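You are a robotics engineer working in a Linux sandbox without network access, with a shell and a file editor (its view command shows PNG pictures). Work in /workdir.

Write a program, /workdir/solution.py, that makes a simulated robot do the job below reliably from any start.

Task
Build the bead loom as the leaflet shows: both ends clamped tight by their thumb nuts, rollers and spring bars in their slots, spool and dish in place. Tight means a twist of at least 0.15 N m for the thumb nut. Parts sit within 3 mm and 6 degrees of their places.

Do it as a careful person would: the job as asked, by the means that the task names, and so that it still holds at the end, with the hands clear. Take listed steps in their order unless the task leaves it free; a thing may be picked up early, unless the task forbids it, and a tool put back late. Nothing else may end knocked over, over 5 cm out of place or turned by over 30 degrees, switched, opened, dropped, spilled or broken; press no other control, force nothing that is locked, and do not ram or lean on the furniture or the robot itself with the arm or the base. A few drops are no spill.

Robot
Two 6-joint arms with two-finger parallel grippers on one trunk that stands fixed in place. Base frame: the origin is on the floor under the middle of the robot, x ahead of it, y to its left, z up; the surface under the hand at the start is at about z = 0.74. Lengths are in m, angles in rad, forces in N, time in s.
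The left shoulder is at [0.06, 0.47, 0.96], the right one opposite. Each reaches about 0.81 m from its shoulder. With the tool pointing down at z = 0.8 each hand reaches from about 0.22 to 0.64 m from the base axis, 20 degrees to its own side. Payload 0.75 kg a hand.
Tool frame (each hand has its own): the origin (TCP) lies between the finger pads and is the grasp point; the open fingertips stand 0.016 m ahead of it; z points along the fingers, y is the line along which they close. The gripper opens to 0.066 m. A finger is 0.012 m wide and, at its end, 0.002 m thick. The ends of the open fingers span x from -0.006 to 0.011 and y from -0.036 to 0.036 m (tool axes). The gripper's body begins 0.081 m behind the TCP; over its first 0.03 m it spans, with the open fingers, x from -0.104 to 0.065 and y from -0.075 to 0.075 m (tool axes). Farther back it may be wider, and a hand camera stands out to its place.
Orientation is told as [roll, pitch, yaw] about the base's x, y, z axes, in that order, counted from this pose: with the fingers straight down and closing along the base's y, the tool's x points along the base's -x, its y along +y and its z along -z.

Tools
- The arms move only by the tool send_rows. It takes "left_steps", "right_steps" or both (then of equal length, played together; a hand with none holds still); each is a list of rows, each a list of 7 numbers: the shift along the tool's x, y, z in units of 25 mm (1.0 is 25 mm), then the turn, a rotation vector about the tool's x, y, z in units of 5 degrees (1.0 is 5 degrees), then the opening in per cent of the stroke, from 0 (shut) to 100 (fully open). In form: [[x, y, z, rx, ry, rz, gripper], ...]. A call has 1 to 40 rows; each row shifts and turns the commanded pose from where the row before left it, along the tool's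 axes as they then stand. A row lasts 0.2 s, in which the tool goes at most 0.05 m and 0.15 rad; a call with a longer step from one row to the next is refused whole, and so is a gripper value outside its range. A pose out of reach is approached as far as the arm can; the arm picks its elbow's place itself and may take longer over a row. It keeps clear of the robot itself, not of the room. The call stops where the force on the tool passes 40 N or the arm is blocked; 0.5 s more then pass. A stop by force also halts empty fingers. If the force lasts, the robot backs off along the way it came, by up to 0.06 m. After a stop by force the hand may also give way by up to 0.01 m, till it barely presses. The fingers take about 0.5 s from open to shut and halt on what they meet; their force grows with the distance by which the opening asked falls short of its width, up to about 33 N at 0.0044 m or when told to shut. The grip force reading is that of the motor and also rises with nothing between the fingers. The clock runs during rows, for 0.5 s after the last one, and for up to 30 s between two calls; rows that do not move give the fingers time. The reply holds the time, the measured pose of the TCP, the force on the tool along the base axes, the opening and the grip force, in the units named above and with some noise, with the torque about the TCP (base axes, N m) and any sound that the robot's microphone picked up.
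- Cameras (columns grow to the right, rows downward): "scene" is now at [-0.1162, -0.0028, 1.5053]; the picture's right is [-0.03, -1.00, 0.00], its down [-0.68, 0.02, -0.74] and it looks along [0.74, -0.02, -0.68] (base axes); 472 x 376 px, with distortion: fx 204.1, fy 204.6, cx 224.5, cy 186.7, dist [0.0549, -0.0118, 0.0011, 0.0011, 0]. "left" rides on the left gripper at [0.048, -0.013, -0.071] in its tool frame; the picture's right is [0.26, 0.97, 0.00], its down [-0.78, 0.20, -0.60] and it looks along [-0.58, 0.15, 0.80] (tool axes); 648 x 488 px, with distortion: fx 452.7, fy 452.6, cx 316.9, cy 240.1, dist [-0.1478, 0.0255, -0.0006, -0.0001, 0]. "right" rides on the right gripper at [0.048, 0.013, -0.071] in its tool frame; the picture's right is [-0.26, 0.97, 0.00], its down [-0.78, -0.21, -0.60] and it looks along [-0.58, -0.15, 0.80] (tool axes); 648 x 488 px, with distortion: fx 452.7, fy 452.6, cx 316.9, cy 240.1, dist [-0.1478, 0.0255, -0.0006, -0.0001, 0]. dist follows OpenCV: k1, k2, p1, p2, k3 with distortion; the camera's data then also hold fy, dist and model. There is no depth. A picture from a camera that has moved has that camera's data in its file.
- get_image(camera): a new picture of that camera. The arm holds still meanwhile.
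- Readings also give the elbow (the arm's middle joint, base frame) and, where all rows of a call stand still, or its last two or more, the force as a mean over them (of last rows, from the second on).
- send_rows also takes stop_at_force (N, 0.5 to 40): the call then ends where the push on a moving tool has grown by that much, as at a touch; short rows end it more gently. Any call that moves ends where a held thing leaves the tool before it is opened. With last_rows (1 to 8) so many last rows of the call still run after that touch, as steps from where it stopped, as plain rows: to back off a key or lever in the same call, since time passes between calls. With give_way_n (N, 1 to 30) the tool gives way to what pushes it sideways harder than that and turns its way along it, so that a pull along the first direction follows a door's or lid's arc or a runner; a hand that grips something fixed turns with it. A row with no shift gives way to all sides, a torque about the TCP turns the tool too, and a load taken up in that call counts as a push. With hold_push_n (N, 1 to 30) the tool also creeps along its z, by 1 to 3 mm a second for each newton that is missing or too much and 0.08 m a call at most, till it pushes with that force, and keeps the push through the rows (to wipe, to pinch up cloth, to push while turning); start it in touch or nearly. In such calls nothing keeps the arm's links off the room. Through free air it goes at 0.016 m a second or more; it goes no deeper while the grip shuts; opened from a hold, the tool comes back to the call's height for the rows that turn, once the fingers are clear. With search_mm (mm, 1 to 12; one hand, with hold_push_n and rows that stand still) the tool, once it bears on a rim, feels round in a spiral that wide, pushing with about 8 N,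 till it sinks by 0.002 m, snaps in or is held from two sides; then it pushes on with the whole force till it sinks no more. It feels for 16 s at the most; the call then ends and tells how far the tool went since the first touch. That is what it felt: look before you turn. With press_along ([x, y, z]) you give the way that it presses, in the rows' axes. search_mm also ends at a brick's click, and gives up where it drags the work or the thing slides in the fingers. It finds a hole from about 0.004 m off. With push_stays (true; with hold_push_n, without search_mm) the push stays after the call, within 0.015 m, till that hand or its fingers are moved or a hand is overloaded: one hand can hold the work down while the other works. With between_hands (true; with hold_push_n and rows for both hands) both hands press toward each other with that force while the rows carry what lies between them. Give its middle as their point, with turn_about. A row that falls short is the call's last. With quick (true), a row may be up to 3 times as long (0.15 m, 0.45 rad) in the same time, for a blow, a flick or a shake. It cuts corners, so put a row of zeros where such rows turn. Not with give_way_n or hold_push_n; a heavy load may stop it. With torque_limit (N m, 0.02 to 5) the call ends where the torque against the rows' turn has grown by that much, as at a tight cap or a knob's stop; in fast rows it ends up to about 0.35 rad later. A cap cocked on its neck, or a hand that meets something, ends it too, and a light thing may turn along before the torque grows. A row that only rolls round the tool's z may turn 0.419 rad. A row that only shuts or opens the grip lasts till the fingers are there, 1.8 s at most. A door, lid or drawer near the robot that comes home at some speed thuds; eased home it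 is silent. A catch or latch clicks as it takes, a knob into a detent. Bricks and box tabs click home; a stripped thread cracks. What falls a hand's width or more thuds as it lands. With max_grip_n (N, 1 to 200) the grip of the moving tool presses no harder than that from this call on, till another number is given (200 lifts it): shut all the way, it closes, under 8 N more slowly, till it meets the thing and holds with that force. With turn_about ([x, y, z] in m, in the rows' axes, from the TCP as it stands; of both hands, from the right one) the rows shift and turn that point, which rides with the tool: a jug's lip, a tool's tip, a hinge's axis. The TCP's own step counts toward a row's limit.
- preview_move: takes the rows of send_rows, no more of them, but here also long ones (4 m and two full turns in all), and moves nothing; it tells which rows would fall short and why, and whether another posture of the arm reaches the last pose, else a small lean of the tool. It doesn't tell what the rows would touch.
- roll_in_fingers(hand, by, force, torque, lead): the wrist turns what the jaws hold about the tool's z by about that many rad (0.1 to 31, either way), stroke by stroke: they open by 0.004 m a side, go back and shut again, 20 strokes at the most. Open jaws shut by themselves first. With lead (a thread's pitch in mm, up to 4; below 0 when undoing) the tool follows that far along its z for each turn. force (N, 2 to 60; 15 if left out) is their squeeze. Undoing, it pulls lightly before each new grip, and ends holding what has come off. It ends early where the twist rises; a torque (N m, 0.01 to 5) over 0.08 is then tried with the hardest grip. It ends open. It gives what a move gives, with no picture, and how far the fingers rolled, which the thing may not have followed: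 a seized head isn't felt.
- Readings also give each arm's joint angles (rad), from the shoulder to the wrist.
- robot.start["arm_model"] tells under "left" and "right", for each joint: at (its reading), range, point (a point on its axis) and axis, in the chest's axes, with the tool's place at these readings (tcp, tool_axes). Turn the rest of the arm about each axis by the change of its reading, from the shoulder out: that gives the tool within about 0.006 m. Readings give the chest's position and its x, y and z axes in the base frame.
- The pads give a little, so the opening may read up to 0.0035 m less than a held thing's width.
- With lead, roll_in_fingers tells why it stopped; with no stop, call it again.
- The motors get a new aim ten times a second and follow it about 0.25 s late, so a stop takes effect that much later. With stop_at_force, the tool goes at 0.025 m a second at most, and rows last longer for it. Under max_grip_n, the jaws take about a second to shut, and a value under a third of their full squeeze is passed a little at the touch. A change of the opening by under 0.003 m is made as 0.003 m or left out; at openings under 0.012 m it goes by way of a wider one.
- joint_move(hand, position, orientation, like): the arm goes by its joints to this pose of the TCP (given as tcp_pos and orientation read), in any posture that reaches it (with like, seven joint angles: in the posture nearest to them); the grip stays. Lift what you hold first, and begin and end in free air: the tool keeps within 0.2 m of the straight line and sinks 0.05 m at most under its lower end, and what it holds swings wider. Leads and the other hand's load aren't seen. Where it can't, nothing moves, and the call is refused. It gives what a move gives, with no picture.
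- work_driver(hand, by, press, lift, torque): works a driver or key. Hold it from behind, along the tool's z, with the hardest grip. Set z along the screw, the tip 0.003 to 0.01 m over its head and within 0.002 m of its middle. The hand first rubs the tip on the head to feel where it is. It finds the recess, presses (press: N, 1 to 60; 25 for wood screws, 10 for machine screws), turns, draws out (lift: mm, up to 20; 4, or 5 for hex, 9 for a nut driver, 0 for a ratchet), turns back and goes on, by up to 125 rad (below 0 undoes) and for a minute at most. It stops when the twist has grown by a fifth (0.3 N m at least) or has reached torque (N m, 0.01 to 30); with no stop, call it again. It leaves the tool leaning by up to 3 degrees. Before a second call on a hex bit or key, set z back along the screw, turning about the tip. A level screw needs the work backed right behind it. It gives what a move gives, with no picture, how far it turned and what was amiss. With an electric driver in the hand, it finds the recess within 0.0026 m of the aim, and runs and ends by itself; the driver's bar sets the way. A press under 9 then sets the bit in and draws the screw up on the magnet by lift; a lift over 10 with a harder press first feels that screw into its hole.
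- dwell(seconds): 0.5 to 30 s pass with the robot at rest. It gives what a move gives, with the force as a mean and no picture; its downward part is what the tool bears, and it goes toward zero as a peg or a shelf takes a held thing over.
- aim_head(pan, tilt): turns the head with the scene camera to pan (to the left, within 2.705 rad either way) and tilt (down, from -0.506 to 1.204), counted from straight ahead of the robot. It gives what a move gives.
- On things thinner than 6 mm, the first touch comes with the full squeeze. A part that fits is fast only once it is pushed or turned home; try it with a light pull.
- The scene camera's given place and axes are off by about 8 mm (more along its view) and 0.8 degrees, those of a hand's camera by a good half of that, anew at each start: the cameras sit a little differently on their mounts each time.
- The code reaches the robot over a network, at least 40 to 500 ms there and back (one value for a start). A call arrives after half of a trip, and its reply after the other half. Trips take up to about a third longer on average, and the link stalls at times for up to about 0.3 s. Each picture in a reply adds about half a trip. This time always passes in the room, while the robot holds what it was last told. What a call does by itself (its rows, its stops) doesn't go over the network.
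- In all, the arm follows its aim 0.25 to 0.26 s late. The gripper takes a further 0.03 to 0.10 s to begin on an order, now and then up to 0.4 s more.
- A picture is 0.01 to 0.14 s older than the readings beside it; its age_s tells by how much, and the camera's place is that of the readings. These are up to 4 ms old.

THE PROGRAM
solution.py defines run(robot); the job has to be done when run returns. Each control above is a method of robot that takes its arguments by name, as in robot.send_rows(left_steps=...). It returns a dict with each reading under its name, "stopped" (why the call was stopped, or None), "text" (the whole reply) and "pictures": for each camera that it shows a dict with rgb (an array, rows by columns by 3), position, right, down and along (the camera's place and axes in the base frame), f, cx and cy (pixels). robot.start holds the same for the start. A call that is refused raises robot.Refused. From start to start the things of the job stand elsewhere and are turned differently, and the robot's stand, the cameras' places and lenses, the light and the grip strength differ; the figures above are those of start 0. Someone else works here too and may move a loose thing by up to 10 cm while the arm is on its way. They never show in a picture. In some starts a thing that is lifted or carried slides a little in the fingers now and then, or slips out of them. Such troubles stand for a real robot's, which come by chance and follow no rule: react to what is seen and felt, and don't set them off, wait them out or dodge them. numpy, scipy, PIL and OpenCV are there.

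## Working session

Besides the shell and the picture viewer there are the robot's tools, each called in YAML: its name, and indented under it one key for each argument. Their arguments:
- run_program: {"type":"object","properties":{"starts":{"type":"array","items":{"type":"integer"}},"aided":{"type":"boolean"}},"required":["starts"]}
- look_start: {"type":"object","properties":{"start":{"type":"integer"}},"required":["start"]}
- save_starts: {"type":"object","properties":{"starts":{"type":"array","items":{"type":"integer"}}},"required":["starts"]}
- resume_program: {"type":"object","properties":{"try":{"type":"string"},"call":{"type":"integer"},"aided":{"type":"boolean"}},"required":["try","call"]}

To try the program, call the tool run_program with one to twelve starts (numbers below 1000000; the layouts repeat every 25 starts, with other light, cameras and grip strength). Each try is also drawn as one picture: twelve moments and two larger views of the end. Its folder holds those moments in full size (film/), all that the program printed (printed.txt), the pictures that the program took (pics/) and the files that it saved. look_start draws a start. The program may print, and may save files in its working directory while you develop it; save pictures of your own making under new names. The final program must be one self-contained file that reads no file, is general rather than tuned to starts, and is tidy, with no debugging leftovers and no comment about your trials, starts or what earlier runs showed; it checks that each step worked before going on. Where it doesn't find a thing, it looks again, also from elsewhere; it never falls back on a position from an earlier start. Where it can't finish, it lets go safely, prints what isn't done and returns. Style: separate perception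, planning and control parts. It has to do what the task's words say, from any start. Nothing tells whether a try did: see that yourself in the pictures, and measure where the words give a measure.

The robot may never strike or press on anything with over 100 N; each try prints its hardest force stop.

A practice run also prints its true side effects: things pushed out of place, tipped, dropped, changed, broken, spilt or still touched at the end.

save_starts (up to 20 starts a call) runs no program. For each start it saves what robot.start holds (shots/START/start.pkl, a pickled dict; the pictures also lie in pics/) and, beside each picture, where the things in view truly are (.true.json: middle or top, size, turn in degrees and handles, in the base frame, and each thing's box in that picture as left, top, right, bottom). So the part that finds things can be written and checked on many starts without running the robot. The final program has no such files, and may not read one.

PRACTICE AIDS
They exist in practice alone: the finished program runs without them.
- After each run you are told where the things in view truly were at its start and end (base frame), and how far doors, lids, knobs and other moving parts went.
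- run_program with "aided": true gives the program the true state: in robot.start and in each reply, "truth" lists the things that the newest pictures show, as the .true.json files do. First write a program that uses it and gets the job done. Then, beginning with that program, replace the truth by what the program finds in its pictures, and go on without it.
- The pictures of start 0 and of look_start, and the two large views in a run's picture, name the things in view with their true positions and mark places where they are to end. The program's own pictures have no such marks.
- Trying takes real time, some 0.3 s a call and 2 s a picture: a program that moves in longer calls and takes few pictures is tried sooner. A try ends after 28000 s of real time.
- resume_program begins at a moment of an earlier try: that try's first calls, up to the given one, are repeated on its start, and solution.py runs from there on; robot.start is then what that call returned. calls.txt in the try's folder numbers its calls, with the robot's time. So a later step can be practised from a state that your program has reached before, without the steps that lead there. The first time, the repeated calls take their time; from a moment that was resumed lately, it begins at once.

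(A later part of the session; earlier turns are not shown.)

```bash
cd /workdir; cat src/6_task.py
```

```text
# ---------------------------------------------------------------------------------------------
# The job: looking round, the skills, and their order
# ---------------------------------------------------------------------------------------------

ORDER = ("end", "nut", "roller", "bar", "spool", "dish")
SURVEY = ((0.44, 0.03), (0.38, 0.25), (0.56, 0.15), (0.58, 0.3), (0.3, 0.15), (0.3, 0.38), (0.62, 0.03))
STUDIES = ((0, 0.36), (0.05, 0.28), (-0.05, 0.28), (0, 0.24), (0, 0.3))
PATIENCE = 10


class Builder:
    def __init__(self, robot):
        self.robot, self.world = robot, World()
        self.arms = [Arm(robot, hand) for hand in HANDS]
        self.sightings, self.searched, self.active, self.oriented = [], [], self.arms[0], False

    # Getting about

    def park(self, arm):
        tool = level(0.32, 0.38 * arm.side, 1.0, -0.3 * arm.side) @ pose(TOOL_DOWN)
        arm.follow(plan_path(self.world, arm, arm.calibration.joints(tool)))

    def travel(self, arm, joints):
        if joints is None:
            raise Setback("no posture for the next move")
        if self.active is not arm:
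            self.park(self.active)
        self.active = arm
        arm.follow(plan_path(self.world, arm, joints))

    def look_at(self, arm, point, span, rotation=None, used=()):
        if not arm.held:
            arm.opening = FULL_OPENING
        self.travel(arm, plan_view(self.world, arm, point, span, rotation, used))
        return arm.look()

    def nearer_arm(self, point):
        arms = [arm for arm in self.arms if not arm.held]
        return min(arms, key=lambda arm: np.linalg.norm(point - arm.kinematics.shoulder) - 0.1 * (arm is self.active))

    # Finding things

    def study(self, arm, thing, along, span):
        """Looks at a thing from a new posture and calibrates the arm on it; True if it is seen."""
        used = [sighting.joints for sighting in self.sightings if sighting.hand == arm.hand]
        view = self.look_at(arm, carry(thing.frame, thing.shape.middle + along * X), span, used=used)
        doubt = 1 / (1 + len(used))
        fitter = self.world.fitter(view, thing.kind, thing)
        match = fitter.match(resting(levelled(thing), 0.025 * doubt, 0.07 * doubt, 14 * doubt), enough=0.8)
        if match.merit < GOOD[thing.kind] + (0.08 if match.edges < 0.85 else -0.1):
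            return False
        match = fitter.refine(match.frame, Guess(match.frame, 0.05, 0.3), (3, 2, 2))
        self.sightings.append(Sighting(view, match, (thing, thing.moves), TABLE))
        calibrate({each.hand: each.calibration for each in self.arms}, self.sightings)
        frame = arm.calibration.tool(view.joints) @ arm.calibration.mount @ self.sightings[-1].seen
        self.world.move(thing, level(*frame[:2, 3], TABLE, yaw_of(frame)))
        return True

    def scan(self, view):
        for kind in ("board", "rack", "end", "spool", "dish", "nut"):
            if self.world.missing(kind) and not (kind in PARTS and self.world.sought(kind)):
                self.world.discover(view, kind)
        self.world.read_rack(view)

    def look_from(self, arm, point, span, bearing=0):
        """Looks down at a point from the arm's own side, or from so many degrees round it."""
        outward = point - arm.kinematics.shoulder
        return self.look_at(arm, point, span, turn((np.arctan2(outward[1], outward[0]) + bearing * DEG) * Z) @ TOOL_DOWN)

    def overlook(self, arm, spot):
        return self.look_from(arm, np.r_[spot, TABLE], 0.38)

    def examine(self, view, kind, point):
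        """Finds out from several sides whether and how a part lies where a view hints at one."""
        world, shape = self.world, SHAPES[kind]
        frame = world.locate([view], kind, point)
        if frame is not None:
            point = carry(frame, shape.middle)
            arm = self.nearer_arm(point)
            views = [self.look_from(arm, point, 0.16 + 0.7 * shape.radius, bearing) for bearing in (-120, -40, 40, 120)]
            frame = world.locate(views, kind, point)
        if frame is not None:
            world.add(kind, frame, frame[2, 3])

    def get_bearings(self):
        """Finds the board, calibrates both arms on it and maps the table."""
        world = self.world
        for self.active in self.arms[::-1]:
            self.active.regain_track()
            self.park(self.active)
        for arm, (x, y) in itertools.product(self.arms, SURVEY):
            if world.missing("board"):
                world.discover(self.overlook(arm, (x, y * arm.side)), "board", 14)
        if world.missing("board"):
            raise Setback("the board can't be found")
        survey = []
        for arm in self.arms:
            if sum(self.study(arm, world.board, along, span) for along, span in STUDIES) < 3:
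                world.lose(world.board)
                raise Setback("the board isn't where it was")
            views = []
            for x, y in SURVEY[1:4]:
                views.append(self.overlook(arm, (x, y * arm.side)))
                self.scan(views[-1])
            for thing in world.all("end") + world.all("rack"):
                if thing.frame[1, 3] * arm.side > 0:
                    for span in (0.22, 0.19):
                        self.study(arm, thing, 0, span)
            for view in views:
                view.place(arm.calibration, view.gripper)
                self.scan(view)
            survey += views
        world.clutter.learn(survey, world.things)
        self.oriented = True

    def search(self, kind):
        """Looks for a missing thing round where it was last known, and then all over the table."""
        world = self.world
        count, last = world.missing(kind), [thing.middle[:2] for thing in sum(world.lost, []) if thing.kind == kind]
        spots = [(spot, span) for span in (0.32, 0.24, 0.28) for spot in last]
        spots += [((x, y * arm.side), 0.32) for arm in self.arms for x, y in SURVEY]
        for spot, span in spots:
            point = np.r_[spot, TABLE]
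            arm = self.nearer_arm(point)
            view = self.look_at(arm, point, span + 0.3 * SHAPES[kind].radius, used=self.searched)
            self.searched.append(arm.joints)
            self.scan(view)
            world.read_seats(view, kind)
            for hint in world.hints(view, kind) if kind in PARTS else ():
                if world.missing(kind) == count:
                    self.examine(view, kind, hint)
            if world.missing(kind) < count:
                return
        raise Setback(f"a {kind} can't be found")

    def refit(self, arm, view, thing):
        """Updates the pose of a thing that should be in view; gives how far it was off.
        An empty hand looks again from elsewhere before it takes the thing to be gone."""
        world, before = self.world, thing.frame
        if not world.follow(view, thing):
            if not arm.held:
                view = self.look_at(arm, thing.middle, 0.17 + 0.7 * thing.shape.radius, used=[view.joints])
            if arm.held or not world.follow(view, thing):
                while thing.seat and not world.track(view, thing.seat.host, 5 * MM, 3 * DEG):
                    thing = thing.seat.host
                world.lose(thing)
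                raise Setback(f"the {thing.kind} isn't where it was")
        return distance(before, thing.frame)

    def revisit(self, arm, thing, span, rotation=None):
        return self.refit(arm, self.look_at(arm, thing.middle, span, rotation), thing)

    def confirm(self, arm, thing):
        """Checks that a part sits in its seat, if need be from several sides.
        A nut may sit cocked on its pin at first, as turning sets it straight."""
        world, views = self.world, []
        for span in (0.17, 0.2, 0.15, 0.22, 0.17):
            rotation, used = None if views else arm.tool[:3, :3], [view.joints for view in views]
            views.append(self.look_at(arm, thing.middle, span + 0.7 * thing.shape.radius, rotation, used))
            world.follow(views[-1], thing.seat.host)
            if world.fit_seat(views[-1], thing.seat, thing) is not None:
                return
        if thing.kind == "nut" and thing.goes < 3 and world.on_pin(views, thing):
            return
        point = thing.middle + thing.seat.entry / 2 * Z
        world.lose(thing)
        frame = world.locate(views, thing.kind, point)
        if frame is not None:
            world.add(thing.kind, frame, frame[2, 3])
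        raise Setback(f"the {thing.kind} isn't in its place")

    # Skills

    def hover(self, arm, thing, tool):
        """Brings the open fingers just over a thing, ready to come down round it."""
        height = carry(thing.frame, thing.shape.hull)[:, 2].max() - carry(tool, (0, 0, 16 * MM))[2]
        arm.opening = opening_for(thing.kind)
        self.travel(arm, arm.calibration.joints(tool @ shift(0, 0, -height - 0.025)))
        arm.settle(tool @ shift(0, 0, -height - 0.008), 1.8 * MM)

    def take(self, arm, thing, grip):
        """Looks at a thing from close by and closes the fingers on it."""
        def stance():
            frame = plan_stance(self.world, arm, thing, levelled(thing), grip.local)[1]
            if frame is None:
                raise Setback(f"no room to grip the {thing.kind}")
            return frame @ grip.local

        for _ in range(3):
            for _ in range(3):
                if self.revisit(arm, thing, 0.13 + thing.shape.radius, stance()[:3, :3]) < 0.012:
                    break
            tool = stance()
            self.hover(arm, thing, tool)
            if thing.placed or self.world.unmoved(arm.look(), thing):
                break
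        arm.descend(tool)
        arm.grip(0.0)
        if not arm.grips(thing.kind):
            raise Setback(f"the fingers missed the {thing.kind}")
        arm.hold = inverse(grip.local)
        arm.hold[:3, 3] += (inverse(arm.tool) @ tool)[:3, 3] * [1, 0, 1]

    def lift(self, arm, thing):
        arm.held, thing.seat = thing, None
        arm.go(raised(arm.tool, 0.03), pace=0.012)

    def release(self, arm, thing):
        arm.relax()
        arm.held = None
        arm.grip(opening_for(thing.kind))
        height = carry(thing.frame, thing.shape.hull)[:, 2].max() - carry(arm.tool, (0, 0, 16 * MM))[2]
        arm.go(arm.tool @ shift(0, 0, -height - 0.03), pace=0.015)

    def check_hold(self, arm, view):
        """Measures how the thing sits in the fingers; it may have slid down in them."""
        thing = arm.held
        for sag, slack in ((0, 1), (0, 4), (0.012, 4), (0.024, 4), (0.036, 4)):
            thing.frame = raised(view.tool @ arm.hold, -sag)
            if self.world.track_held(view, thing, slack):
                arm.hold = inverse(view.tool) @ thing.frame
                return
        raise Setback(f"the {thing.kind} isn't seen between the fingers")

    def bring(self, arm, seat):
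        """Carries the held thing over a seat; gives a function from its height to the tool's pose."""
        thing = arm.held
        frame = plan_stance(self.world, arm, thing, seat.frame, inverse(arm.hold))[1]
        if frame is None:
            raise Setback(f"no room to put the {thing.kind} down")
        alike = inverse(seat.frame) @ frame

        def stance(height):
            return raised(levelled(seat) @ alike, height) @ inverse(arm.hold)

        if seat.host:
            self.travel(arm, plan_peek(self.world, arm, seat, stance(seat.entry + 0.04)))
            view = arm.look()
            self.check_hold(arm, view)
            self.refit(arm, view, seat.host)
        self.travel(arm, arm.calibration.joints(stance(seat.entry + 0.03)))
        if not seat.host:
            self.check_hold(arm, arm.look())
        arm.go(stance(seat.entry + 0.012))
        self.check_hold(arm, arm.look())
        return stance

    def insert(self, arm, seat, stance):
        """Lowers the held thing step by step, lifting it and trying a little aside where it sticks.
        True once it is down, or so far in that it has to be left to settle."""
        def height():
            return arm.tool[2, 3] - stance(0)[2, 3]

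        home, lowest = seat.floor + min(4 * MM, (seat.entry - seat.floor) / 2), seat.floor - 3.5 * MM
        arm.settle(stance(seat.entry + 5 * MM), 1.2 * MM, 2)
        misses, aside = 0, np.eye(4)
        for _ in range(30):
            start = height()
            target = max(start - 9 * MM, lowest)
            arm.go(aside @ stance(target), pace=0.005, gain=0)
            arm.learn(arm.calibration.joints(aside @ stance(height())), 0.4)
            if height() < home and target == lowest:
                return True
            if height() > target + 3 * MM and (height() > seat.entry - 2.5 * MM or height() > start - 2 * MM):
                misses += 1
                if height() < seat.guided:
                    return True
                if misses > 9:
                    break
                radius = 0.6 * MM * np.sqrt(misses - 1)
                aside = shift(radius * np.cos(2.4 * misses), radius * np.sin(2.4 * misses), 0)
                arm.go(aside @ stance(height() + 4 * MM), pace=0.01)
        arm.go(stance(seat.entry + 0.015), pace=0.005)
        return height() < seat.entry

    def place(self, arm, seat):
        thing = arm.held
        if not any(self.insert(arm, seat, self.bring(arm, seat)) for _ in range(3)):
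            raise Setback(f"the {thing.kind} doesn't go in")
        self.release(arm, thing)
        self.world.put(thing, seat)

    def carry_out(self, move):
        self.take(move.arm, move.thing, move.grip)
        self.lift(move.arm, move.thing)
        self.place(move.arm, move.seat)
        if move.seat.host:
            self.confirm(move.arm, move.thing)

    def slide_board(self, arm, end, grip, goal):
        """Slides the loom over the table, held by one of its ends."""
        self.take(arm, end, grip)
        start, hold = arm.tool, inverse(arm.tool) @ self.world.board.frame
        goal = goal @ inverse(hold)
        biases = {way: bias.copy() for way, bias in arm.biases.items()}
        count = int(np.linalg.norm(offset(start, goal) * [1, 1, 1, 0.1, 0.1, 0.1]) / 0.008) + 1
        for step in range(1, count + 4):
            arm.go(between(start, goal, min(1, step / count)), pace=0.008, gain=0.8)
            frame = arm.tool @ hold
            self.world.move(self.world.board, level(*frame[:2, 3], TABLE, yaw_of(frame)))
            if not arm.grips("end"):
                raise Setback("the end twists in the fingers")
        arm.biases = biases
        self.release(arm, end)
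        self.revisit(arm, self.world.board, 0.3)
        self.confirm(arm, end)

    def watch_nut(self, arm, nut, stance):
        """Opens the fingers round a nut and follows the loom as it creeps; gives the nut's height."""
        arm.grip(opening_for("nut"))
        before, height = stance(), self.world.follow_nut(arm.look(), nut)
        if height is None:
            raise Setback("the loom isn't seen round the fingers")
        if distance(before, stance()) > 4 * MM:
            arm.settle(stance(), 1.6 * MM)
        return height

    def turn_nut(self, arm, nut, stance, strokes, slowness):
        twist = arm.ratchet(stance(), strokes, slowness, WIDTHS["nut"] + 7 * MM)
        if not arm.grips("nut"):
            raise Setback("the fingers slid off the nut")
        if arm.width < WIDTHS["nut"] - 1.7 * MM:
            self.watch_nut(arm, nut, stance)
        return twist

    def spin_down(self, arm, nut, stance):
        """Spins a nut till it is seen low and either resists or has had three turns more."""
        lows = 0
        for _ in range(10):
            lows = lows + 1 if self.watch_nut(arm, nut, stance) < MM else 0
            for _ in range(4):
                if self.turn_nut(arm, nut, stance, 3, 1) > 0.2 and lows:
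                    return
            if lows == 2:
                return
        raise Setback("the nut doesn't go down")

    def draw_up(self, arm, nut, stance):
        """Tightens a nut that is down; where the fingers slip early, slow strokes take it farther."""
        for number in range(40):
            slowness = 15 if np.median(nut.twists or 1) < 0.25 else 1
            if number % 2 == 0 or slowness > 1:
                self.watch_nut(arm, nut, stance)
            nut.twists.append(self.turn_nut(arm, nut, stance, 1, slowness))
            if nut.tight:
                return
        nut.twists = []
        raise Setback("the nut doesn't get tight")

    def tighten(self, nut):
        plan = plan_tightening(self.arms, nut)
        if plan is None:
            raise Setback("no arm reaches the nut from above")
        (arm, local), world = plan, self.world

        def stance():
            return levelled(nut.seat) @ local

        nut.goes += 1
        if nut.goes > 1 and not nut.twists:
            self.confirm(arm, nut)
        self.refit(arm, self.look_at(arm, nut.middle, 0.17, stance()[:3, :3]), world.board)
        self.hover(arm, nut, stance())
        arm.descend(stance())
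        if not nut.twists:
            self.spin_down(arm, nut, stance)
        self.draw_up(arm, nut, stance)
        arm.grip(opening_for("nut"))
        arm.go(raised(stance(), 0.06))
        arm.regain_track()
        self.revisit(arm, world.board, 0.3)

    # The order of things

    def next_job(self, kind):
        """What to do next for the parts of a kind, or None if they are out of reach."""
        world = self.world
        for nut in world.seated("nut"):
            if not nut.tight:
                return plan_tightening(self.arms, nut) and functools.partial(self.tighten, nut)
        if not world.loose(kind):
            return functools.partial(self.search, kind)
        upright = [thing for thing in world.loose(kind) if not toppled(thing)]
        if upright:
            move = plan_move(world, self.arms, upright, world.open_seats(kind))
        else:
            move = plan_righting(world, self.arms, world.loose(kind)[0])
        return move.arm and functools.partial(self.carry_out, move)

    def undone(self):
        return [kind for kind in ORDER if sum(kind != "nut" or thing.tight for thing in self.world.seated(kind)) < PARTS[kind]]

    def progress(self):
        return sum(thing.placed + thing.tight for thing in self.world.things)

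    def advance(self):
        """Does the next step of the leaflet, or what is needed for it."""
        for kind in ("board", "rack") + ORDER:
            if self.world.sought(kind) or self.world.missing(kind) and kind not in RODS:
                return self.search(kind)
        kind = self.undone()[0]
        slide = plan_slide(self.world, self.arms, 0.9)
        job = None if slide else self.next_job(kind)
        if job:
            return job()
        slide = slide or plan_slide(self.world, self.arms, 0.05, self.world.loose(kind))
        if not slide:
            raise Setback(f"the {kind} or its place is out of reach")
        return self.slide_board(*slide)

    def inspect(self):
        """Looks the finished loom over, half by half."""
        world = self.world
        for end in world.seated("end"):
            arm = self.nearer_arm(end.middle)
            view = self.look_at(arm, (2 * end.middle + world.board.middle) / 3, 0.25)
            self.refit(arm, view, world.board)
            for thing in world.riders(world.board):
                unclamped = thing.kind not in ("end", "nut") and distance(thing.frame, end.frame) < 0.13
                if unclamped and world.fit_seat(view, thing.seat, thing) is None:
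                    self.confirm(arm, thing)

    def recover(self):
        """Gets the working hand free and empty."""
        arm, world = next((arm for arm in self.arms if arm.held), self.active), self.world
        thing = arm.held
        if thing and arm.width < WIDTHS[thing.kind] - 6 * MM:
            world.lose(thing)
            arm.held = thing = None
        if not thing:
            arm.relax()
            arm.grip(max(arm.opening, min(FULL_OPENING, arm.width + 0.01)))
        arm.go(raised(arm.tool, max(0.0, 0.87 - arm.tool[2, 3])), pace=0.015)
        arm.regain_track()
        if thing:
            if world.missing("board"):
                self.search("board")
            self.place(arm, plan_spot(world, arm))

    def work(self):
        if not self.oriented:
            self.get_bearings()
        while self.undone():
            self.advance()
        self.inspect()

    def let_go(self):
        """Opens a hand that found no place for its load, as low down as it can."""
        for arm in self.arms:
            if arm.held:
                depth = 0.0
                while clearance(self.world, [(arm.held.shape, raised(arm.held.frame, -depth))], [arm.held]) > MM:
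                    depth += MM
                arm.go(raised(arm.tool, -depth), pace=0.01)
                self.release(arm, arm.held)

    def attempt(self, *steps):
        """Does these steps; False if one of them fails."""
        try:
            for step in steps:
                step()
        except (Setback, self.robot.Refused) as setback:
            print("setback:", setback)
            return False
        return True


def run(robot):
    builder = Builder(robot)
    done, furthest, failures = builder.attempt(builder.work), 0, 0
    while not done and failures < PATIENCE:
        done = builder.attempt(builder.recover, builder.work)
        failures = 0 if builder.progress() > furthest else failures + 1
        furthest = max(furthest, builder.progress())
    if not done:
        builder.attempt(builder.recover)
        builder.attempt(builder.let_go)
        print("not done:", ", ".join(builder.undone()) or "the last check")
    for arm in builder.arms:
        builder.attempt(functools.partial(builder.park, arm))
```

```bash
cd /workdir; ls runs/043_start217; tail -60 runs/043_start217/log.txt | cut -c1-220; grep -n CONTACT dev/*.py | head
```

```text
calls.txt
film
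film.png
log.pkl
log.txt
pics
printed.txt
solution.py
229 447s   go l [352.38 189.21 855.56] err [-0.87  0.38  1.4  -0.17 -0.18 -0.34] F [0.6, 0.5, 3.4] w65.9
230 448s   go l [350.06 182.79 845.33] err [-1.16  0.81 -1.7   0.15  0.2   0.11] F [-0.4, 0.8, 2.5] w65.9
231 449s   go l [352.06 174.13 841.79] err [ 2.87 -1.01  1.9  -0.33 -0.49  0.07] F [-6.3, 3.6, 2.0] w65.9
232 450s   go l [349.21 171.95 836.26] err [ 1.03  0.19 -0.09 -0.05  0.09 -0.03] F [1.0, -0.4, 1.8] w65.9
233 451s   grip 0.0 -> 57.1 33.1 [348.5  172.34 835.77]
233 451s LIFT left end[342.6 153.1 795.5]
234 453s   go l [347.75 171.42 866.18] err [-0.74 -0.92  0.4  -0.07  0.27 -0.43] F [-1.2, -0.2, -6.8] w57.1
234 453s BRING left end[385. 270. 740.]
235 460s   go l [408.13 305.98 797.33] err [ 3.    1.11 -0.78  0.25 -0.25 -0.36] F [-7.6, 0.3, 1.8] w57.1
236 460s   fit 236 end held m0.88 e0.88 p0.69 s0.99 [ 0.59 -0.1  -0.16  0.13  1.92  0.34]
237 461s   go l [409.1  305.25 780.19] err [ 3.97  0.22  1.12  0.34 -0.47 -0.06] F [-6.3, 0.7, 2.6] w57.1
238 461s   fit 238 end held m0.88 e0.88 p0.64 s0.99 [ 0.03  0.02 -0.02 -0.04  0.02  0.  ]
238 461s INSERT left end[385. 270. 740.] 
239 462s   go l [408.09 304.36 772.66] err [ 2.96 -0.65  0.59  0.01 -0.57  0.14] F [2.8, 0.1, 2.1] w57.1
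240 463s   go l [405.18 304.73 772.67] err [ 0.06 -0.27  0.6  -0.13  0.07 -0.29] F [0.8, -0.2, 1.3] w57.1
241 464s   go l [403.83 305.17 763.67] err [-1.29  0.17  0.    0.1   0.1  -0.03] F [2.0, 0.2, 1.5] w57.1
242 465s   go l [406.25 303.87 758.48] err [ 1.12 -1.13  2.91 -0.53 -0.22 -0.15] F [-7.8, 2.0, 10.1] w57.1
242 465s RELEASE left end[386.1 268.8 739.7]
244 467s   grip 66.0 -> 65.9 0.1 [406.26 303.97 758.48]
245 469s   go l [436.7  356.91 814.56] err [-0.36 -1.37 -1.77  0.21  0.32 -0.07] F [-1.3, 0.1, -5.1] w65.9
245 469s CHECKPOINT
245 469s CARRY_OUT left end[385. 270. 740.]->end[482.   92.9 760.2] cost 1.5 lean 0
245 469s TAKE left end[385. 270. 740.] 
246 471s   go l [387.74 304.43 885.29] err [-1.6  -1.34 -0.05 -0.49  0.1  -0.34] F [8.1, -3.4, -0.5] w65.9
247 471s   fit 247 end  m0.84 e0.87 p0.59 s0.94 [ 1.04 -0.51 -0.4  -0.31 -0.01 -0.27]
248 472s   go l [400.19 295.43 845.27] err [-0.77  0.38  1.78  0.01  0.12  0.13] F [-6.2, 3.5, 1.2] w65.9
249 474s   go l [399.7  295.19 826.98] err [-1.26  0.14  0.49  0.   -0.08  0.08] F [0.6, -0.4, 1.8] w65.9
250 474s   fit 250 end held m0.88 e0.88 p0.80 s0.96 [ 0.15 -0.43  0.08  0.03 -0.04  0.1 ]
250 474s   unmoved end True
251 475s   go l [401.32 295.66 813.38] err [ 0.37  0.61 -0.92  0.05 -0.1  -0.1 ] F [1.2, -1.2, 2.0] w65.9
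252 476s   go l [401.72 295.03 802.17] err [ 0.76 -0.02  0.54 -0.21 -0.35  0.07] F [1.5, -1.8, 2.5] w65.9
253 477s   go l [400.35 295.24 788.65] err [-0.61  0.19 -0.3  -0.16  0.01  0.07] F [-0.9, 0.4, 2.1] w65.9
254 478s   go l [400.4  296.06 775.45] err [-0.56  1.   -0.82  0.08  0.34 -0.05] F [0.1, -1.0, 3.1] w65.9
255 479s   go l [400.35 295.11 763.76] err [-0.61  0.06  0.17  0.17  0.15  0.31] F [0.5, 0.1, 3.6] w65.9
256 480s   go l [399.87 294.22 757.84] err [-1.08 -0.83 -0.76 -0.06  0.27  0.28] F [0.2, -0.1, 2.6] w65.9
257 481s   grip 0.0 -> 57.3 33.0 [399.95 293.51 757.53]
257 481s LIFT left end[386.  269.5 739.6]
258 482s   go l [398.88 293.99 785.84] err [-1.07  0.48 -1.69  0.37  0.51  0.12] F [-0.5, -0.4, -6.1] w57.3
258 482s BRING left end[482.   92.9 760.2]
259 489s   go l [406.55 127.78 886.76] err [-2.16 -0.03 -3.52  0.39  0.24 -0.14] F [-7.7, 7.3, -0.9] w57.3
260 489s   fit 260 end held m0.81 e0.81 p0.92 s0.65 [-0.44  0.19  0.42 -0.31 -0.05 -0.29]
260 489s   fit 260 loom1  m0.75 e0.96 p0.86 s0.06 [ 0.25 -0.19 -0.75 -0.11 -0.06 -0.01]
261 491s   go l [456.5   77.99 826.58] err [-2.1   0.57 -3.22 -0.05  0.23  0.2 ] F [-9.8, 9.4, -0.8] w57.3
262 492s   go l [461.13  75.56 814.02] err [ 2.54 -1.86  2.22 -0.3  -0.28 -0.35] F [-9.6, 9.8, 0.3] w57.3
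263 492s   fit 263 end held m0.78 e0.78 p0.94 s0.65 [ 0.02 -0.01 -0.02  0.    0.   -0.02]
263 492s INSERT left end[482.3  92.7 759.2] 
264 493s   go l [460.31  77.79 805.72] err [ 1.72  0.35  0.94 -0.26 -0.36 -0.12] F [1.7, -2.1, 1.4] w57.3
265 494s   go l [459.53  78.61 805.12] err [ 0.93  1.16  0.34 -0.06 -0.15  0.11] F [-7.2, 7.5, 1.4] w57.3
266 495s   go l [459.11  77.15 796.83] err [ 0.52 -0.3   0.71  0.02 -0.08  0.08] F [-8.2, 7.7, 3.2] w57.3
267 496s   go l [459.15  76.84 788.03] err [ 0.55 -0.6   0.2  -0.39 -0.48 -0.27] F [2.2, -2.5, 2.2] w57.3
268 497s   go l [459.25  76.51 778.63] err [ 0.66 -0.94 -0.4  -0.   -0.13 -0.4 ] F [-10.2, 10.5, 3.3] w57.3
269 498s   go l [459.93  76.09 778.63] err [ 1.34 -1.35  4.54 -0.2  -0.27 -0.  ] F [1.4, 0.2, 7.5] w57.3
269 498s RELEASE left end[483.7  91.3 760.3]
271 500s   grip 66.0 -> 65.9 0.1 [460.12  74.61 780.61]
272 502s   go l [458.77  76.14 871.  ] err [-0.82  0.47  0.05 -0.12 -0.09  0.35] F [0.9, -0.3, -4.1] w65.9
272 502s CONFIRM left end[482.3  92.7 759.2]
273 504s   go l [454.08  59.79 924.27] err [-2.35  1.29  2.21  0.12 -0.09  0.4 ] F [-12.8, 12.5, -3.9] w65.9
274 504s   fit 274 loom01  m0.78 e0.78 p0.85 s0.45 [ 0.45 -1.41  0.4  -0.13 -0.05 -0.01]
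274 504s   fit 274 end  m0.78 e0.78 p0.94 s0.97 [-0.02 -0.08  0.27 -0.05 -0.    0.04]
274 504s ends placed
dev/hooks.py:20:                if ('leant' in l or 'hardest' in l or 'struck' in l or 'bump' in l) and l not in STATE.setdefault('seen',set()): STATE['seen'].add(l);say('CONTACT',l[:160])
```

```bash
cd /workdir; cat src/4_planning.py
```

```text
# ---------------------------------------------------------------------------------------------
# Planning: grips, free paths, viewpoints and the next move
# ---------------------------------------------------------------------------------------------

LOWEST = np.array([-2.4, -1.0, 0.38, -2.4, 0.25, -2.85])
HIGHEST = np.array([2.4, 1.405, 2.7, 2.4, 2.12, 2.85])
EASE = np.array([0.3, 0.12, 0.35, 1.2, 0.25, 0.4])
UPRIGHT_REACH = 0.56
SWING = 0.41
PADS = np.array([3.2 * MM, 0, 0])

# The front and top of the robot's platform, and how far it reaches to either side, where a wall may stand.
PLATFORM = (0.18, 0.85)
HALF_WIDTH = 0.585


class Setback(Exception):
    """A step didn't work out."""


def elbow_room(joints):
    """How much farther an elbow that leans back may stand out to the side."""
    return 0.06 - Kinematics.UPPER * np.abs(np.sin(joints[..., 0])) * np.maximum(0, -np.sin(joints[..., 1]))


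def strain(joints):
    """0 for an easy posture, more toward the joints' limits, endless beyond them."""
    room = np.minimum(joints - LOWEST, HIGHEST - joints)
    cost = (np.maximum(0, 1 - room / EASE) ** 2).sum(-1) + 0.1 * joints[..., 3] ** 2 + 0.01 * joints[..., 5] ** 2
    return np.where((room.min(-1) < 0) | (elbow_room(joints) < 0.01), np.inf, cost)


class Grip:
    """The tool's pose on a part: the pads meet the point, depth behind their tips, leaning about
    the line along which they close. Risk is the cost of a grip with which the part would swivel
    in the fingers if it missed its seat."""

    def __init__(self, point, depth, lean=0, yaw=0, sideways=3.4, cost=0.0, risk=0.0):
        self.local = (shift(*np.multiply(point, MM)) @ spin(yaw * DEG * Z) @ spin(-lean * DEG * Y)
                      @ pose(TOOL_DOWN) @ shift(-sideways * MM, 0, (depth - 16) * MM))
        self.cost, self.risk = cost + min(1.5, (lean / 45) ** 2) + 0.3 * (lean < 0), risk


LEANS, FROM_BELOW = (-90, -45, -30, -15, 0, 10, 20, 28, 35, 40, 45, 50, 55, 90), (-133, 138)
ROD_GRIPS = [Grip((along, 0, 0), depth, lean, cost=abs(along) / 20 + (5 - depth) / 2) for depth in (5, 2.5)
             for along, lean in ((0, 0), (3, 8), (-3, -8), (6, 15), (-6, -15), (9, 22), (11, 28))]
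ROD_GRIPS += [Grip((along, 0, 0), 3.5, lean, cost=abs(along) / 12, risk=6)
              for along in (-33, -16, 16, 33) for lean in (-30, -15, 0, 15, 30)]
END_STANCES = list(itertools.product((-15, 0, 12, 24, 35), (0, 180)))
GRIPS = {"end": [Grip((-33, 0, 6.5), 3.5, *stance) for stance in END_STANCES]
         + [Grip((12, 0, 30), 5, *stance, risk=6) for stance in END_STANCES],
         "nut": [Grip((0, 0, 10.5), 3, lean, sideways=3.4 if lean else 2) for lean in LEANS]
         + [Grip((0, 0, 7.5), 2.3, lean, sideways=3.8 - 2.6 * np.sign(lean)) for lean in FROM_BELOW],
         "spool": [Grip((0, 0, 21), 4, lean) for lean in LEANS],
         "dish": [Grip((0, 0, 15), 3.5, lean) for lean in LEANS] + [Grip((0, 0, 8), 3.5, lean) for lean in FROM_BELOW],
         "roller": ROD_GRIPS, "bar": ROD_GRIPS}

# A toppled end is taken across its plate, or along its upper wall, which is as long as the plate is wide.
RIGHTING = {"end": [Grip((-33, 0, 6.8), 1.5, way * lean, 90 - way * 90) for way in (1, -1) for lean in (45, 55, 90, 135)]
            + [Grip((26.7, -25 * way * side, 25), 3, way * lean, 90 * side)
               for way in (1, -1) for side in (1, -1) for lean in (35, 45, 55, 90)]}
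WIDTHS = {"end": 0.0577, "nut": 0.0257, "spool": 0.027, "dish": 0.0498, "roller": 0.016, "bar": 0.0108}

# The poses in which each kind looks the same.
TURNS = [spin(angle * DEG * Z) for angle in range(0, 360, 10)]
ROLLS = [spin(angle * DEG * X) @ spin(yaw * Z) for angle in range(-36, 37, 9) for yaw in (0, np.pi)]
ALIKE = {"end": np.eye(4)[None], "nut": np.array(TURNS), "dish": np.array(TURNS),
         "spool": np.vstack([TURNS, TURNS @ shift(0, 0, 34 * MM) @ UPSIDE_DOWN]),
         "roller": np.array(ROLLS), "bar": np.array(ROLLS)}


def uprightness(kind, frame):
    """1 for a part the right way up, 0 on its side and -1 upside down."""
    return (frame @ ALIKE[kind])[:, 2, 2].max()


def toppled(thing):
    return uprightness(thing.kind, levelled(thing)) < 0.7


def opening_for(kind):
    """How far the fingers are open on their way to and from a part."""
    return min(FULL_OPENING, WIDTHS[kind] + (9 if kind in RODS else 12) * MM)


def hand_bodies(tool, width):
    return [(fingers(width), tool), (HOUSING, tool)]


def separation(first, first_frame, second, second_frame, enough):
    """A lower bound on the distance between two shapes, exact only where it is under enough."""
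    between = inverse(first_frame) @ second_frame
    apart = np.linalg.norm(carry(between, second.middle) - first.middle) - first.radius - second.radius
    if apart > enough:
        return apart
    return min(first.gap(carry(between, second.probes)).min(), second.gap(carry(inverse(between), first.probes)).min())


def clearance(world, bodies, ignored=(), enough=0.025, table=True):
    """How far the bodies, as (shape, pose) pairs, stay from everything else."""
    gaps = [enough]
    for shape, frame in bodies:
        points = carry(frame, shape.hull)
        gaps += [world.clutter.gap(points).min(), (points[:, ::2] - PLATFORM).max(1).min()]
        gaps += [HALF_WIDTH - np.abs(points[:, 1]).max()] + [points[:, 2].min() - TABLE] * table
        gaps += [separation(thing.shape, thing.frame, shape, frame, enough)
                 for thing in world.things if thing not in ignored]
    return min(gaps)


def crowding(gap):
    return 1.5 * max(0, 1 - gap / (10 * MM)) ** 2 if gap > MM else np.inf


def cheapest(costs, surcharge, most=40):
    """The least total and its index, where the surcharge is only worked out for promising entries."""
    best = np.inf, None
    for index in np.argsort(costs)[:most]:
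        if costs[index] >= best[0]:
            break
        best = min(best, (costs[index] + surcharge(index), index), key=lambda entry: entry[0])
    return best


def plan_stance(world, arm, thing, frame, local, rise=0.035):
    """The cost of holding a thing at a frame with the tool at local, and the best look-alike frame."""
    frames = frame @ ALIKE[thing.kind]
    tools = frames @ local
    above = arm.calibration.joints(raised(tools, rise))
    costs = strain(arm.calibration.joints(tools)) + 3 * tools[:, 2, 1] ** 2
    costs[(above[:, 2] < 0.2) | (tools[:, 2, 2] > -0.45)] = np.inf

    def surcharge(index):
        bodies = hand_bodies(tools[index], opening_for(thing.kind))
        if separation(thing.shape, frames[index], *bodies[1], MM) < MM:
            return np.inf
        return crowding(clearance(world, bodies, [thing], table=not arm.held))

    cost, index = cheapest(costs, surcharge)
    return cost, None if index is None else frames[index]


class Move:
    """One arm takes a thing with a grip and puts it on a seat."""

    def __init__(self, cost=np.inf, arm=None, thing=None, grip=None, seat=None):
        self.cost, self.arm, self.thing, self.grip, self.seat = cost, arm, thing, grip, seat


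def best_of(moves):
    return min(moves, key=lambda move: move.cost, default=Move())


def grips_at(world, arm, thing, frame):
    """The cost of each grip with which the arm can hold a thing at a frame."""
    grips = (toppled(thing) and RIGHTING.get(thing.kind)) or GRIPS[thing.kind]
    costs = {grip: plan_stance(world, arm, thing, frame, grip.local)[0] for grip in grips}
    return {grip: cost for grip, cost in costs.items() if cost < np.inf}


def link(world, arm, thing, seat, known, frame):
    """The best move onto a seat, given the grips' costs at one of its ends and the frame at the other."""
    grips = list(known)
    costs = [known[grip] + grip.cost + grip.risk * bool(seat.host) for grip in grips]
    cost, index = cheapest(costs, lambda index: plan_stance(world, arm, thing, frame, grips[index].local)[0])
    reach = max(0, np.linalg.norm(seat.frame[:2, 3] - arm.kinematics.shoulder[:2]) - 0.35)
    return Move() if index is None else Move(cost + reach, arm, thing, grips[index], seat)


def table_spots(world, thing, first, second, spacing=0.02, sideways=False, count=10):
    """Free places on the table within the reach of two arms, the likeliest first. On them the
    thing stands upright, or if sideways also lies on its side."""
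    lies = [lie for lie in LIES[thing.kind] if uprightness(thing.kind, lie) > 0.7 - sideways]
    places = np.mgrid[0.22:0.68:0.015, -0.42:0.42:0.015].reshape(2, -1).T
    spans = [np.linalg.norm(places - arm.kinematics.shoulder[:2], axis=1) for arm in (first, second)]
    costs = 12 * np.maximum(0, spans[0] - 0.55) + 40 * np.maximum(0, spans[1] - 0.55)
    costs += np.linalg.norm(places - world.board.frame[:2, 3], axis=1)
    points = np.c_[places, np.full(len(places), TABLE + 5 * MM)]
    rooms = [other.shape.gap(carry(inverse(other.frame), points)) for other in world.things if other is not thing]
    room = np.min(rooms + [world.clutter.gap(points), places[:, 0] - PLATFORM[0]], 0) - WIDTHS[thing.kind] / 2
    costs += np.where(room < 0.012, np.inf, 25 * np.maximum(0, 0.045 - room))
    for _ in range(count):
        place = places[costs.argmin()]
        if costs.min() == np.inf:
            break
        costs[np.linalg.norm(places - place, axis=1) < spacing] = np.inf
        for lie in lies:
            frame = shift(*place, TABLE - carry(lie, thing.shape.hull)[:, 2].min()) @ lie
            if clearance(world, [(thing.shape, frame)], [thing], table=False) > 0.012:
                yield Seat(thing.kind, None, frame, 8 * MM)


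def plan_spot(world, arm):
    """Where the arm best puts down what it holds."""
    spots = list(table_spots(world, arm.held, arm, arm, sideways=True))
    if not spots:
        raise Setback(f"no free place for the {arm.held.kind}")
    return min(spots, key=lambda spot: plan_stance(world, arm, arm.held, spot.frame, inverse(arm.hold))[0] + 9 * toppled(spot))


def plan_move(world, arms, things, seats):
    """The best way to get one of the things toward one of the seats: straight there, or else to
    a spot on the table where it can be taken anew."""
    takes = {(arm, thing): grips_at(world, arm, thing, levelled(thing)) for arm in arms for thing in things}
    best = best_of(link(world, arm, thing, seat, takes[arm, thing], seat.frame) for arm, thing in takes for seat in seats)
    puts, detour = functools.lru_cache(None)(lambda arm, seat: grips_at(world, arm, things[0], seat.frame)), 4.5
    for (spacing, bearable), (first, thing), second in itertools.product(((0.02, 4), (0.06, 8)), takes, arms):
        if best.cost < bearable or not takes[first, thing] or not any(puts(second, seat) for seat in seats):
            continue
        for spot in table_spots(world, thing, first, second, spacing, toppled(thing)):
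            move = link(world, first, thing, spot, takes[first, thing], spot.frame)
            move.cost += detour - 80 * clearance(world, [(thing.shape, spot.frame)], [thing], table=False)
            if move.cost < best.cost:
                move.cost += min(link(world, second, thing, seat, puts(second, seat), spot.frame).cost for seat in seats)
                best = best_of([best, move])
    return best


def plan_righting(world, arms, thing):
    """The best way to get a toppled part upright on the table. One that is upside down takes two
    moves, and lies on its side between them."""
    return best_of(plan_move(world, [arm], [thing], list(table_spots(world, thing, arm, arm, 0.06))) for arm in arms)


def plan_tightening(arms, nut):
    """The arm that turns a nut best, and its tool's pose on the nut's seat. The fingers stand
    across the loom, and swing to either side short of the end's posts."""
    options = [(arm, Grip((0, 0, 10.5), 4.5, yaw=yaw, sideways=PADS[0] / MM).local) for arm in arms for yaw in (0, 180)]
    swings = np.array([spin(angle * Z) for angle in (-SWING, SWING)])
    costs = [strain(arm.calibration.joints(nut.seat.frame @ local @ swings)).max() for arm, local in options]
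    return options[np.argmin(costs)] if min(costs) < np.inf else None


def between(start, end, share):
    return nudge(start, share * offset(start, end))


def plan_slide(world, arms, worth, wanted=()):
    """Where to slide the board, held by a mounted end, so that the arm beside the rack reaches all
    its seats from above, the other reaches its middle, and the wanted parts lie clear of it. Gives the arm
    that slides, the end, its grip and the board's new pose, or None if no slide gains enough to be worth it."""
    board, riders = world.board, [world.board] + world.riders(world.board)
    rack = (world.all("rack") + [board])[0].frame[:2, 3]
    near, far = sorted((arm.kinematics.shoulder[:2] for arm in arms), key=lambda place: np.linalg.norm(place - rack))
    steps = np.mgrid[-0.18:0.181:0.015, -0.24:0.241:0.015, -60:61:7.5].reshape(3, -1).T * [1, 1, DEG]
    middles, yaws = board.frame[:2, 3] + steps[:, :2], yaw_of(board.frame) + steps[:, 2]
    seats = middles[:, None] + np.array([-0.125, 0.125])[:, None] * np.c_[np.cos(yaws), np.sin(yaws)][:, None]
    costs = 40 * np.maximum(0, np.linalg.norm(seats - near, axis=2) - UPRIGHT_REACH).sum(1)
    costs += 8 * np.maximum(0, np.linalg.norm(middles - far, axis=1) - 0.66)
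    for part in wanted:
        if part.middle[2] < TABLE + 18 * MM:
            points = Rotation.from_rotvec(-yaws[:, None] * Z).apply(np.c_[part.middle[:2] - middles, 0 * yaws])
            costs += 50 * np.maximum(0, 0.045 - board.shape.gap(points))
    travel = np.linalg.norm(steps * [1, 1, 0.1], axis=1)
    present = costs[travel.argmin()]
    if present < worth or not world.seated("end"):
        return None
    loom = [(rider.shape, inverse(board.frame) @ rider.frame) for rider in riders]
    least = min(0.02, clearance(world, [(shape, board.frame @ local) for shape, local in loom], riders, table=False))
    takes = {(arm, end, grip): cost + grip.cost for arm in arms for end in world.seated("end")
             for grip, cost in grips_at(world, arm, end, end.frame).items()}

    def stations(index):
        goal = level(*middles[index], board.frame[2, 3], yaws[index])
        return np.array([between(board.frame, goal, share) for share in (1, 0.75, 0.5, 0.25)])

    def grip_costs(frames):
        return {(arm, end, grip): cost + strain(arm.calibration.joints(frames @ end.seat.local @ grip.local)).max()
                for (arm, end, grip), cost in takes.items()}

    def surcharge(index):
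        frames, gaps = stations(index), []
        cost = 0.2 * min(grip_costs(frames).values(), default=np.inf)
        for frame in frames[:4 * (cost < np.inf)]:
            gaps.append(clearance(world, [(shape, frame @ local) for shape, local in loom], riders, 0.04, False))
            if gaps[-1] < least - MM:
                return np.inf
        return cost + 15 * (0.04 - max(gaps[:1], default=0))

    cost, index = cheapest(costs + 2 * travel, surcharge, 2500)
    if cost > present - worth / 2:
        return None
    grips = grip_costs(stations(index))
    return *min(grips, key=grips.get), stations(index)[0]


def plan_path(world, arm, goal):
    """Postures from the arm's own to the goal, over an arch that is just high enough."""
    def gap(joints):
        tool = arm.calibration.tool(joints)
        bodies = hand_bodies(tool, arm.width) + ([(arm.held.shape, tool @ arm.hold)] if arm.held else [])
        return min(clearance(world, bodies, [arm.held]), elbow_room(joints))

    start, best = arm.joints, (-np.inf, None)
    count = int(np.abs(goal - start) @ [30, 30, 20, 10, 10, 5]) + 3
    line = np.linspace(start, goal, count)
    ends = gap(start), gap(goal)
    for lift in (0, 0.04, 0.08, 0.13, 0.2, 0.3, 0.45):
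        ceiling = max(start[1], goal[1]) - lift
        arch = line.copy()
        arch[:, 1] = np.minimum(line[:, 1], ceiling) if lift < 0.1 else line[:, 1] - lift
        arch[:, 4] = np.clip(line[:, 4] + (line[:, 1] - arch[:, 1]) * np.cos(line[:, 3]), LOWEST[4], HIGHEST[4])
        needs = np.minimum(0.022, np.minimum(*(end + 0.01 * np.arange(count)[::way] for end, way in zip(ends, (1, -1)))))
        spare = min(gap(joints) - need for joints, need in zip(arch, needs))
        if spare > best[0] + MM:
            best = spare, [arch, line[-1:]] if lift else [line]
        if spare > -MM:
            break
    return best[1]


# A line of sight, in the camera's axes, that passes clear of the fingers.
SIGHT = unit(np.array([0.03, -0.22, 1.0]))


def aimed(arm, rotation, point, span):
    """The tool's pose with this orientation from which its camera has a point in clear sight."""
    return pose(rotation, point - rotation @ carry(arm.calibration.mount, span * SIGHT))


def plan_view(world, arm, point, span, rotation=None, used=()):
    """A posture from which to look at a point: near a given orientation of the tool, or else
    unlike the postures used before. None if there is none."""
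    rotations = [turn(yaw * DEG * Z) @ turn(-lean * DEG * Y) @ turn(roll * DEG * X) @ TOOL_DOWN
                 for yaw in range(0, 360, 20) for lean in (-30, -15, 0, 15, 30) for roll in (-20, 0, 20)]
    if rotation is not None:
        rotations += [rotation @ turn(lean * DEG * Y) for lean in range(-12, 13, 3)]
    tools = np.array([aimed(arm, each, point, span) for each in rotations])
    joints = arm.calibration.joints(tools)
    costs = strain(joints)
    if rotation is None:
        steepness = -(tools[:, :3, :3] @ arm.calibration.mount[:3, :3] @ SIGHT)[:, 2]
        costs += 4 * (1 - steepness) ** 2 + 0.1 * np.linalg.norm(joints - arm.joints, axis=1)
        costs += sum(2 * np.exp(-np.linalg.norm((joints - each) * [2, 2, 2, 2, 2, 0.7], axis=1) ** 2) for each in used)
    else:
        costs = 0.1 * costs + np.linalg.norm(tools[:, :3, :3] - rotation, axis=(1, 2))
    _, index = cheapest(costs, lambda index: 2 * crowding(clearance(world, hand_bodies(tools[index], FULL_OPENING)) / 2.5))
    return None if index is None else joints[index]


def plan_peek(world, arm, seat, tool):
    """A posture near the tool's pose, and turned alike, from which the seat's host shows well past
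    the thing in the hand. None if there is none."""
    view = copy.copy(arm.view)
    view.place(arm.calibration, fingers(arm.width))
    fitter = world.fitter(view, seat.host.kind, seat.host)
    fitter.blockers = [(shape, frame) for shape, frame in fitter.blockers if frame is not arm.held.frame]
    free = view.clear & ~view.silhouette(arm.held.shape, view.tool @ arm.hold, 0)
    fitter.mask = cv2.erode(free.astype(np.uint8), np.ones((45, 45), np.uint8)) > 0
    steps = np.mgrid[-0.125:0.13:0.025, -0.125:0.13:0.025, 0:0.11:0.05].reshape(3, -1).T
    tools = np.array([shift(*step) @ tool for step in steps])
    joints = arm.calibration.joints(tools)

    def surcharge(index):
        view.camera = tools[index] @ arm.calibration.mount
        bodies = hand_bodies(tools[index], arm.width) + [(arm.held.shape, tools[index] @ arm.hold)]
        if clearance(world, bodies, [arm.held]) < 0.015:
            return np.inf
        return fitter.doubt(seat.host.frame, seat.frame[:3, 3]) / MM

    _, index = cheapest(2.5 * np.linalg.norm(steps, axis=1) + 0.1 * strain(joints), surcharge, len(steps))
    return None if index is None else joints[index]
```

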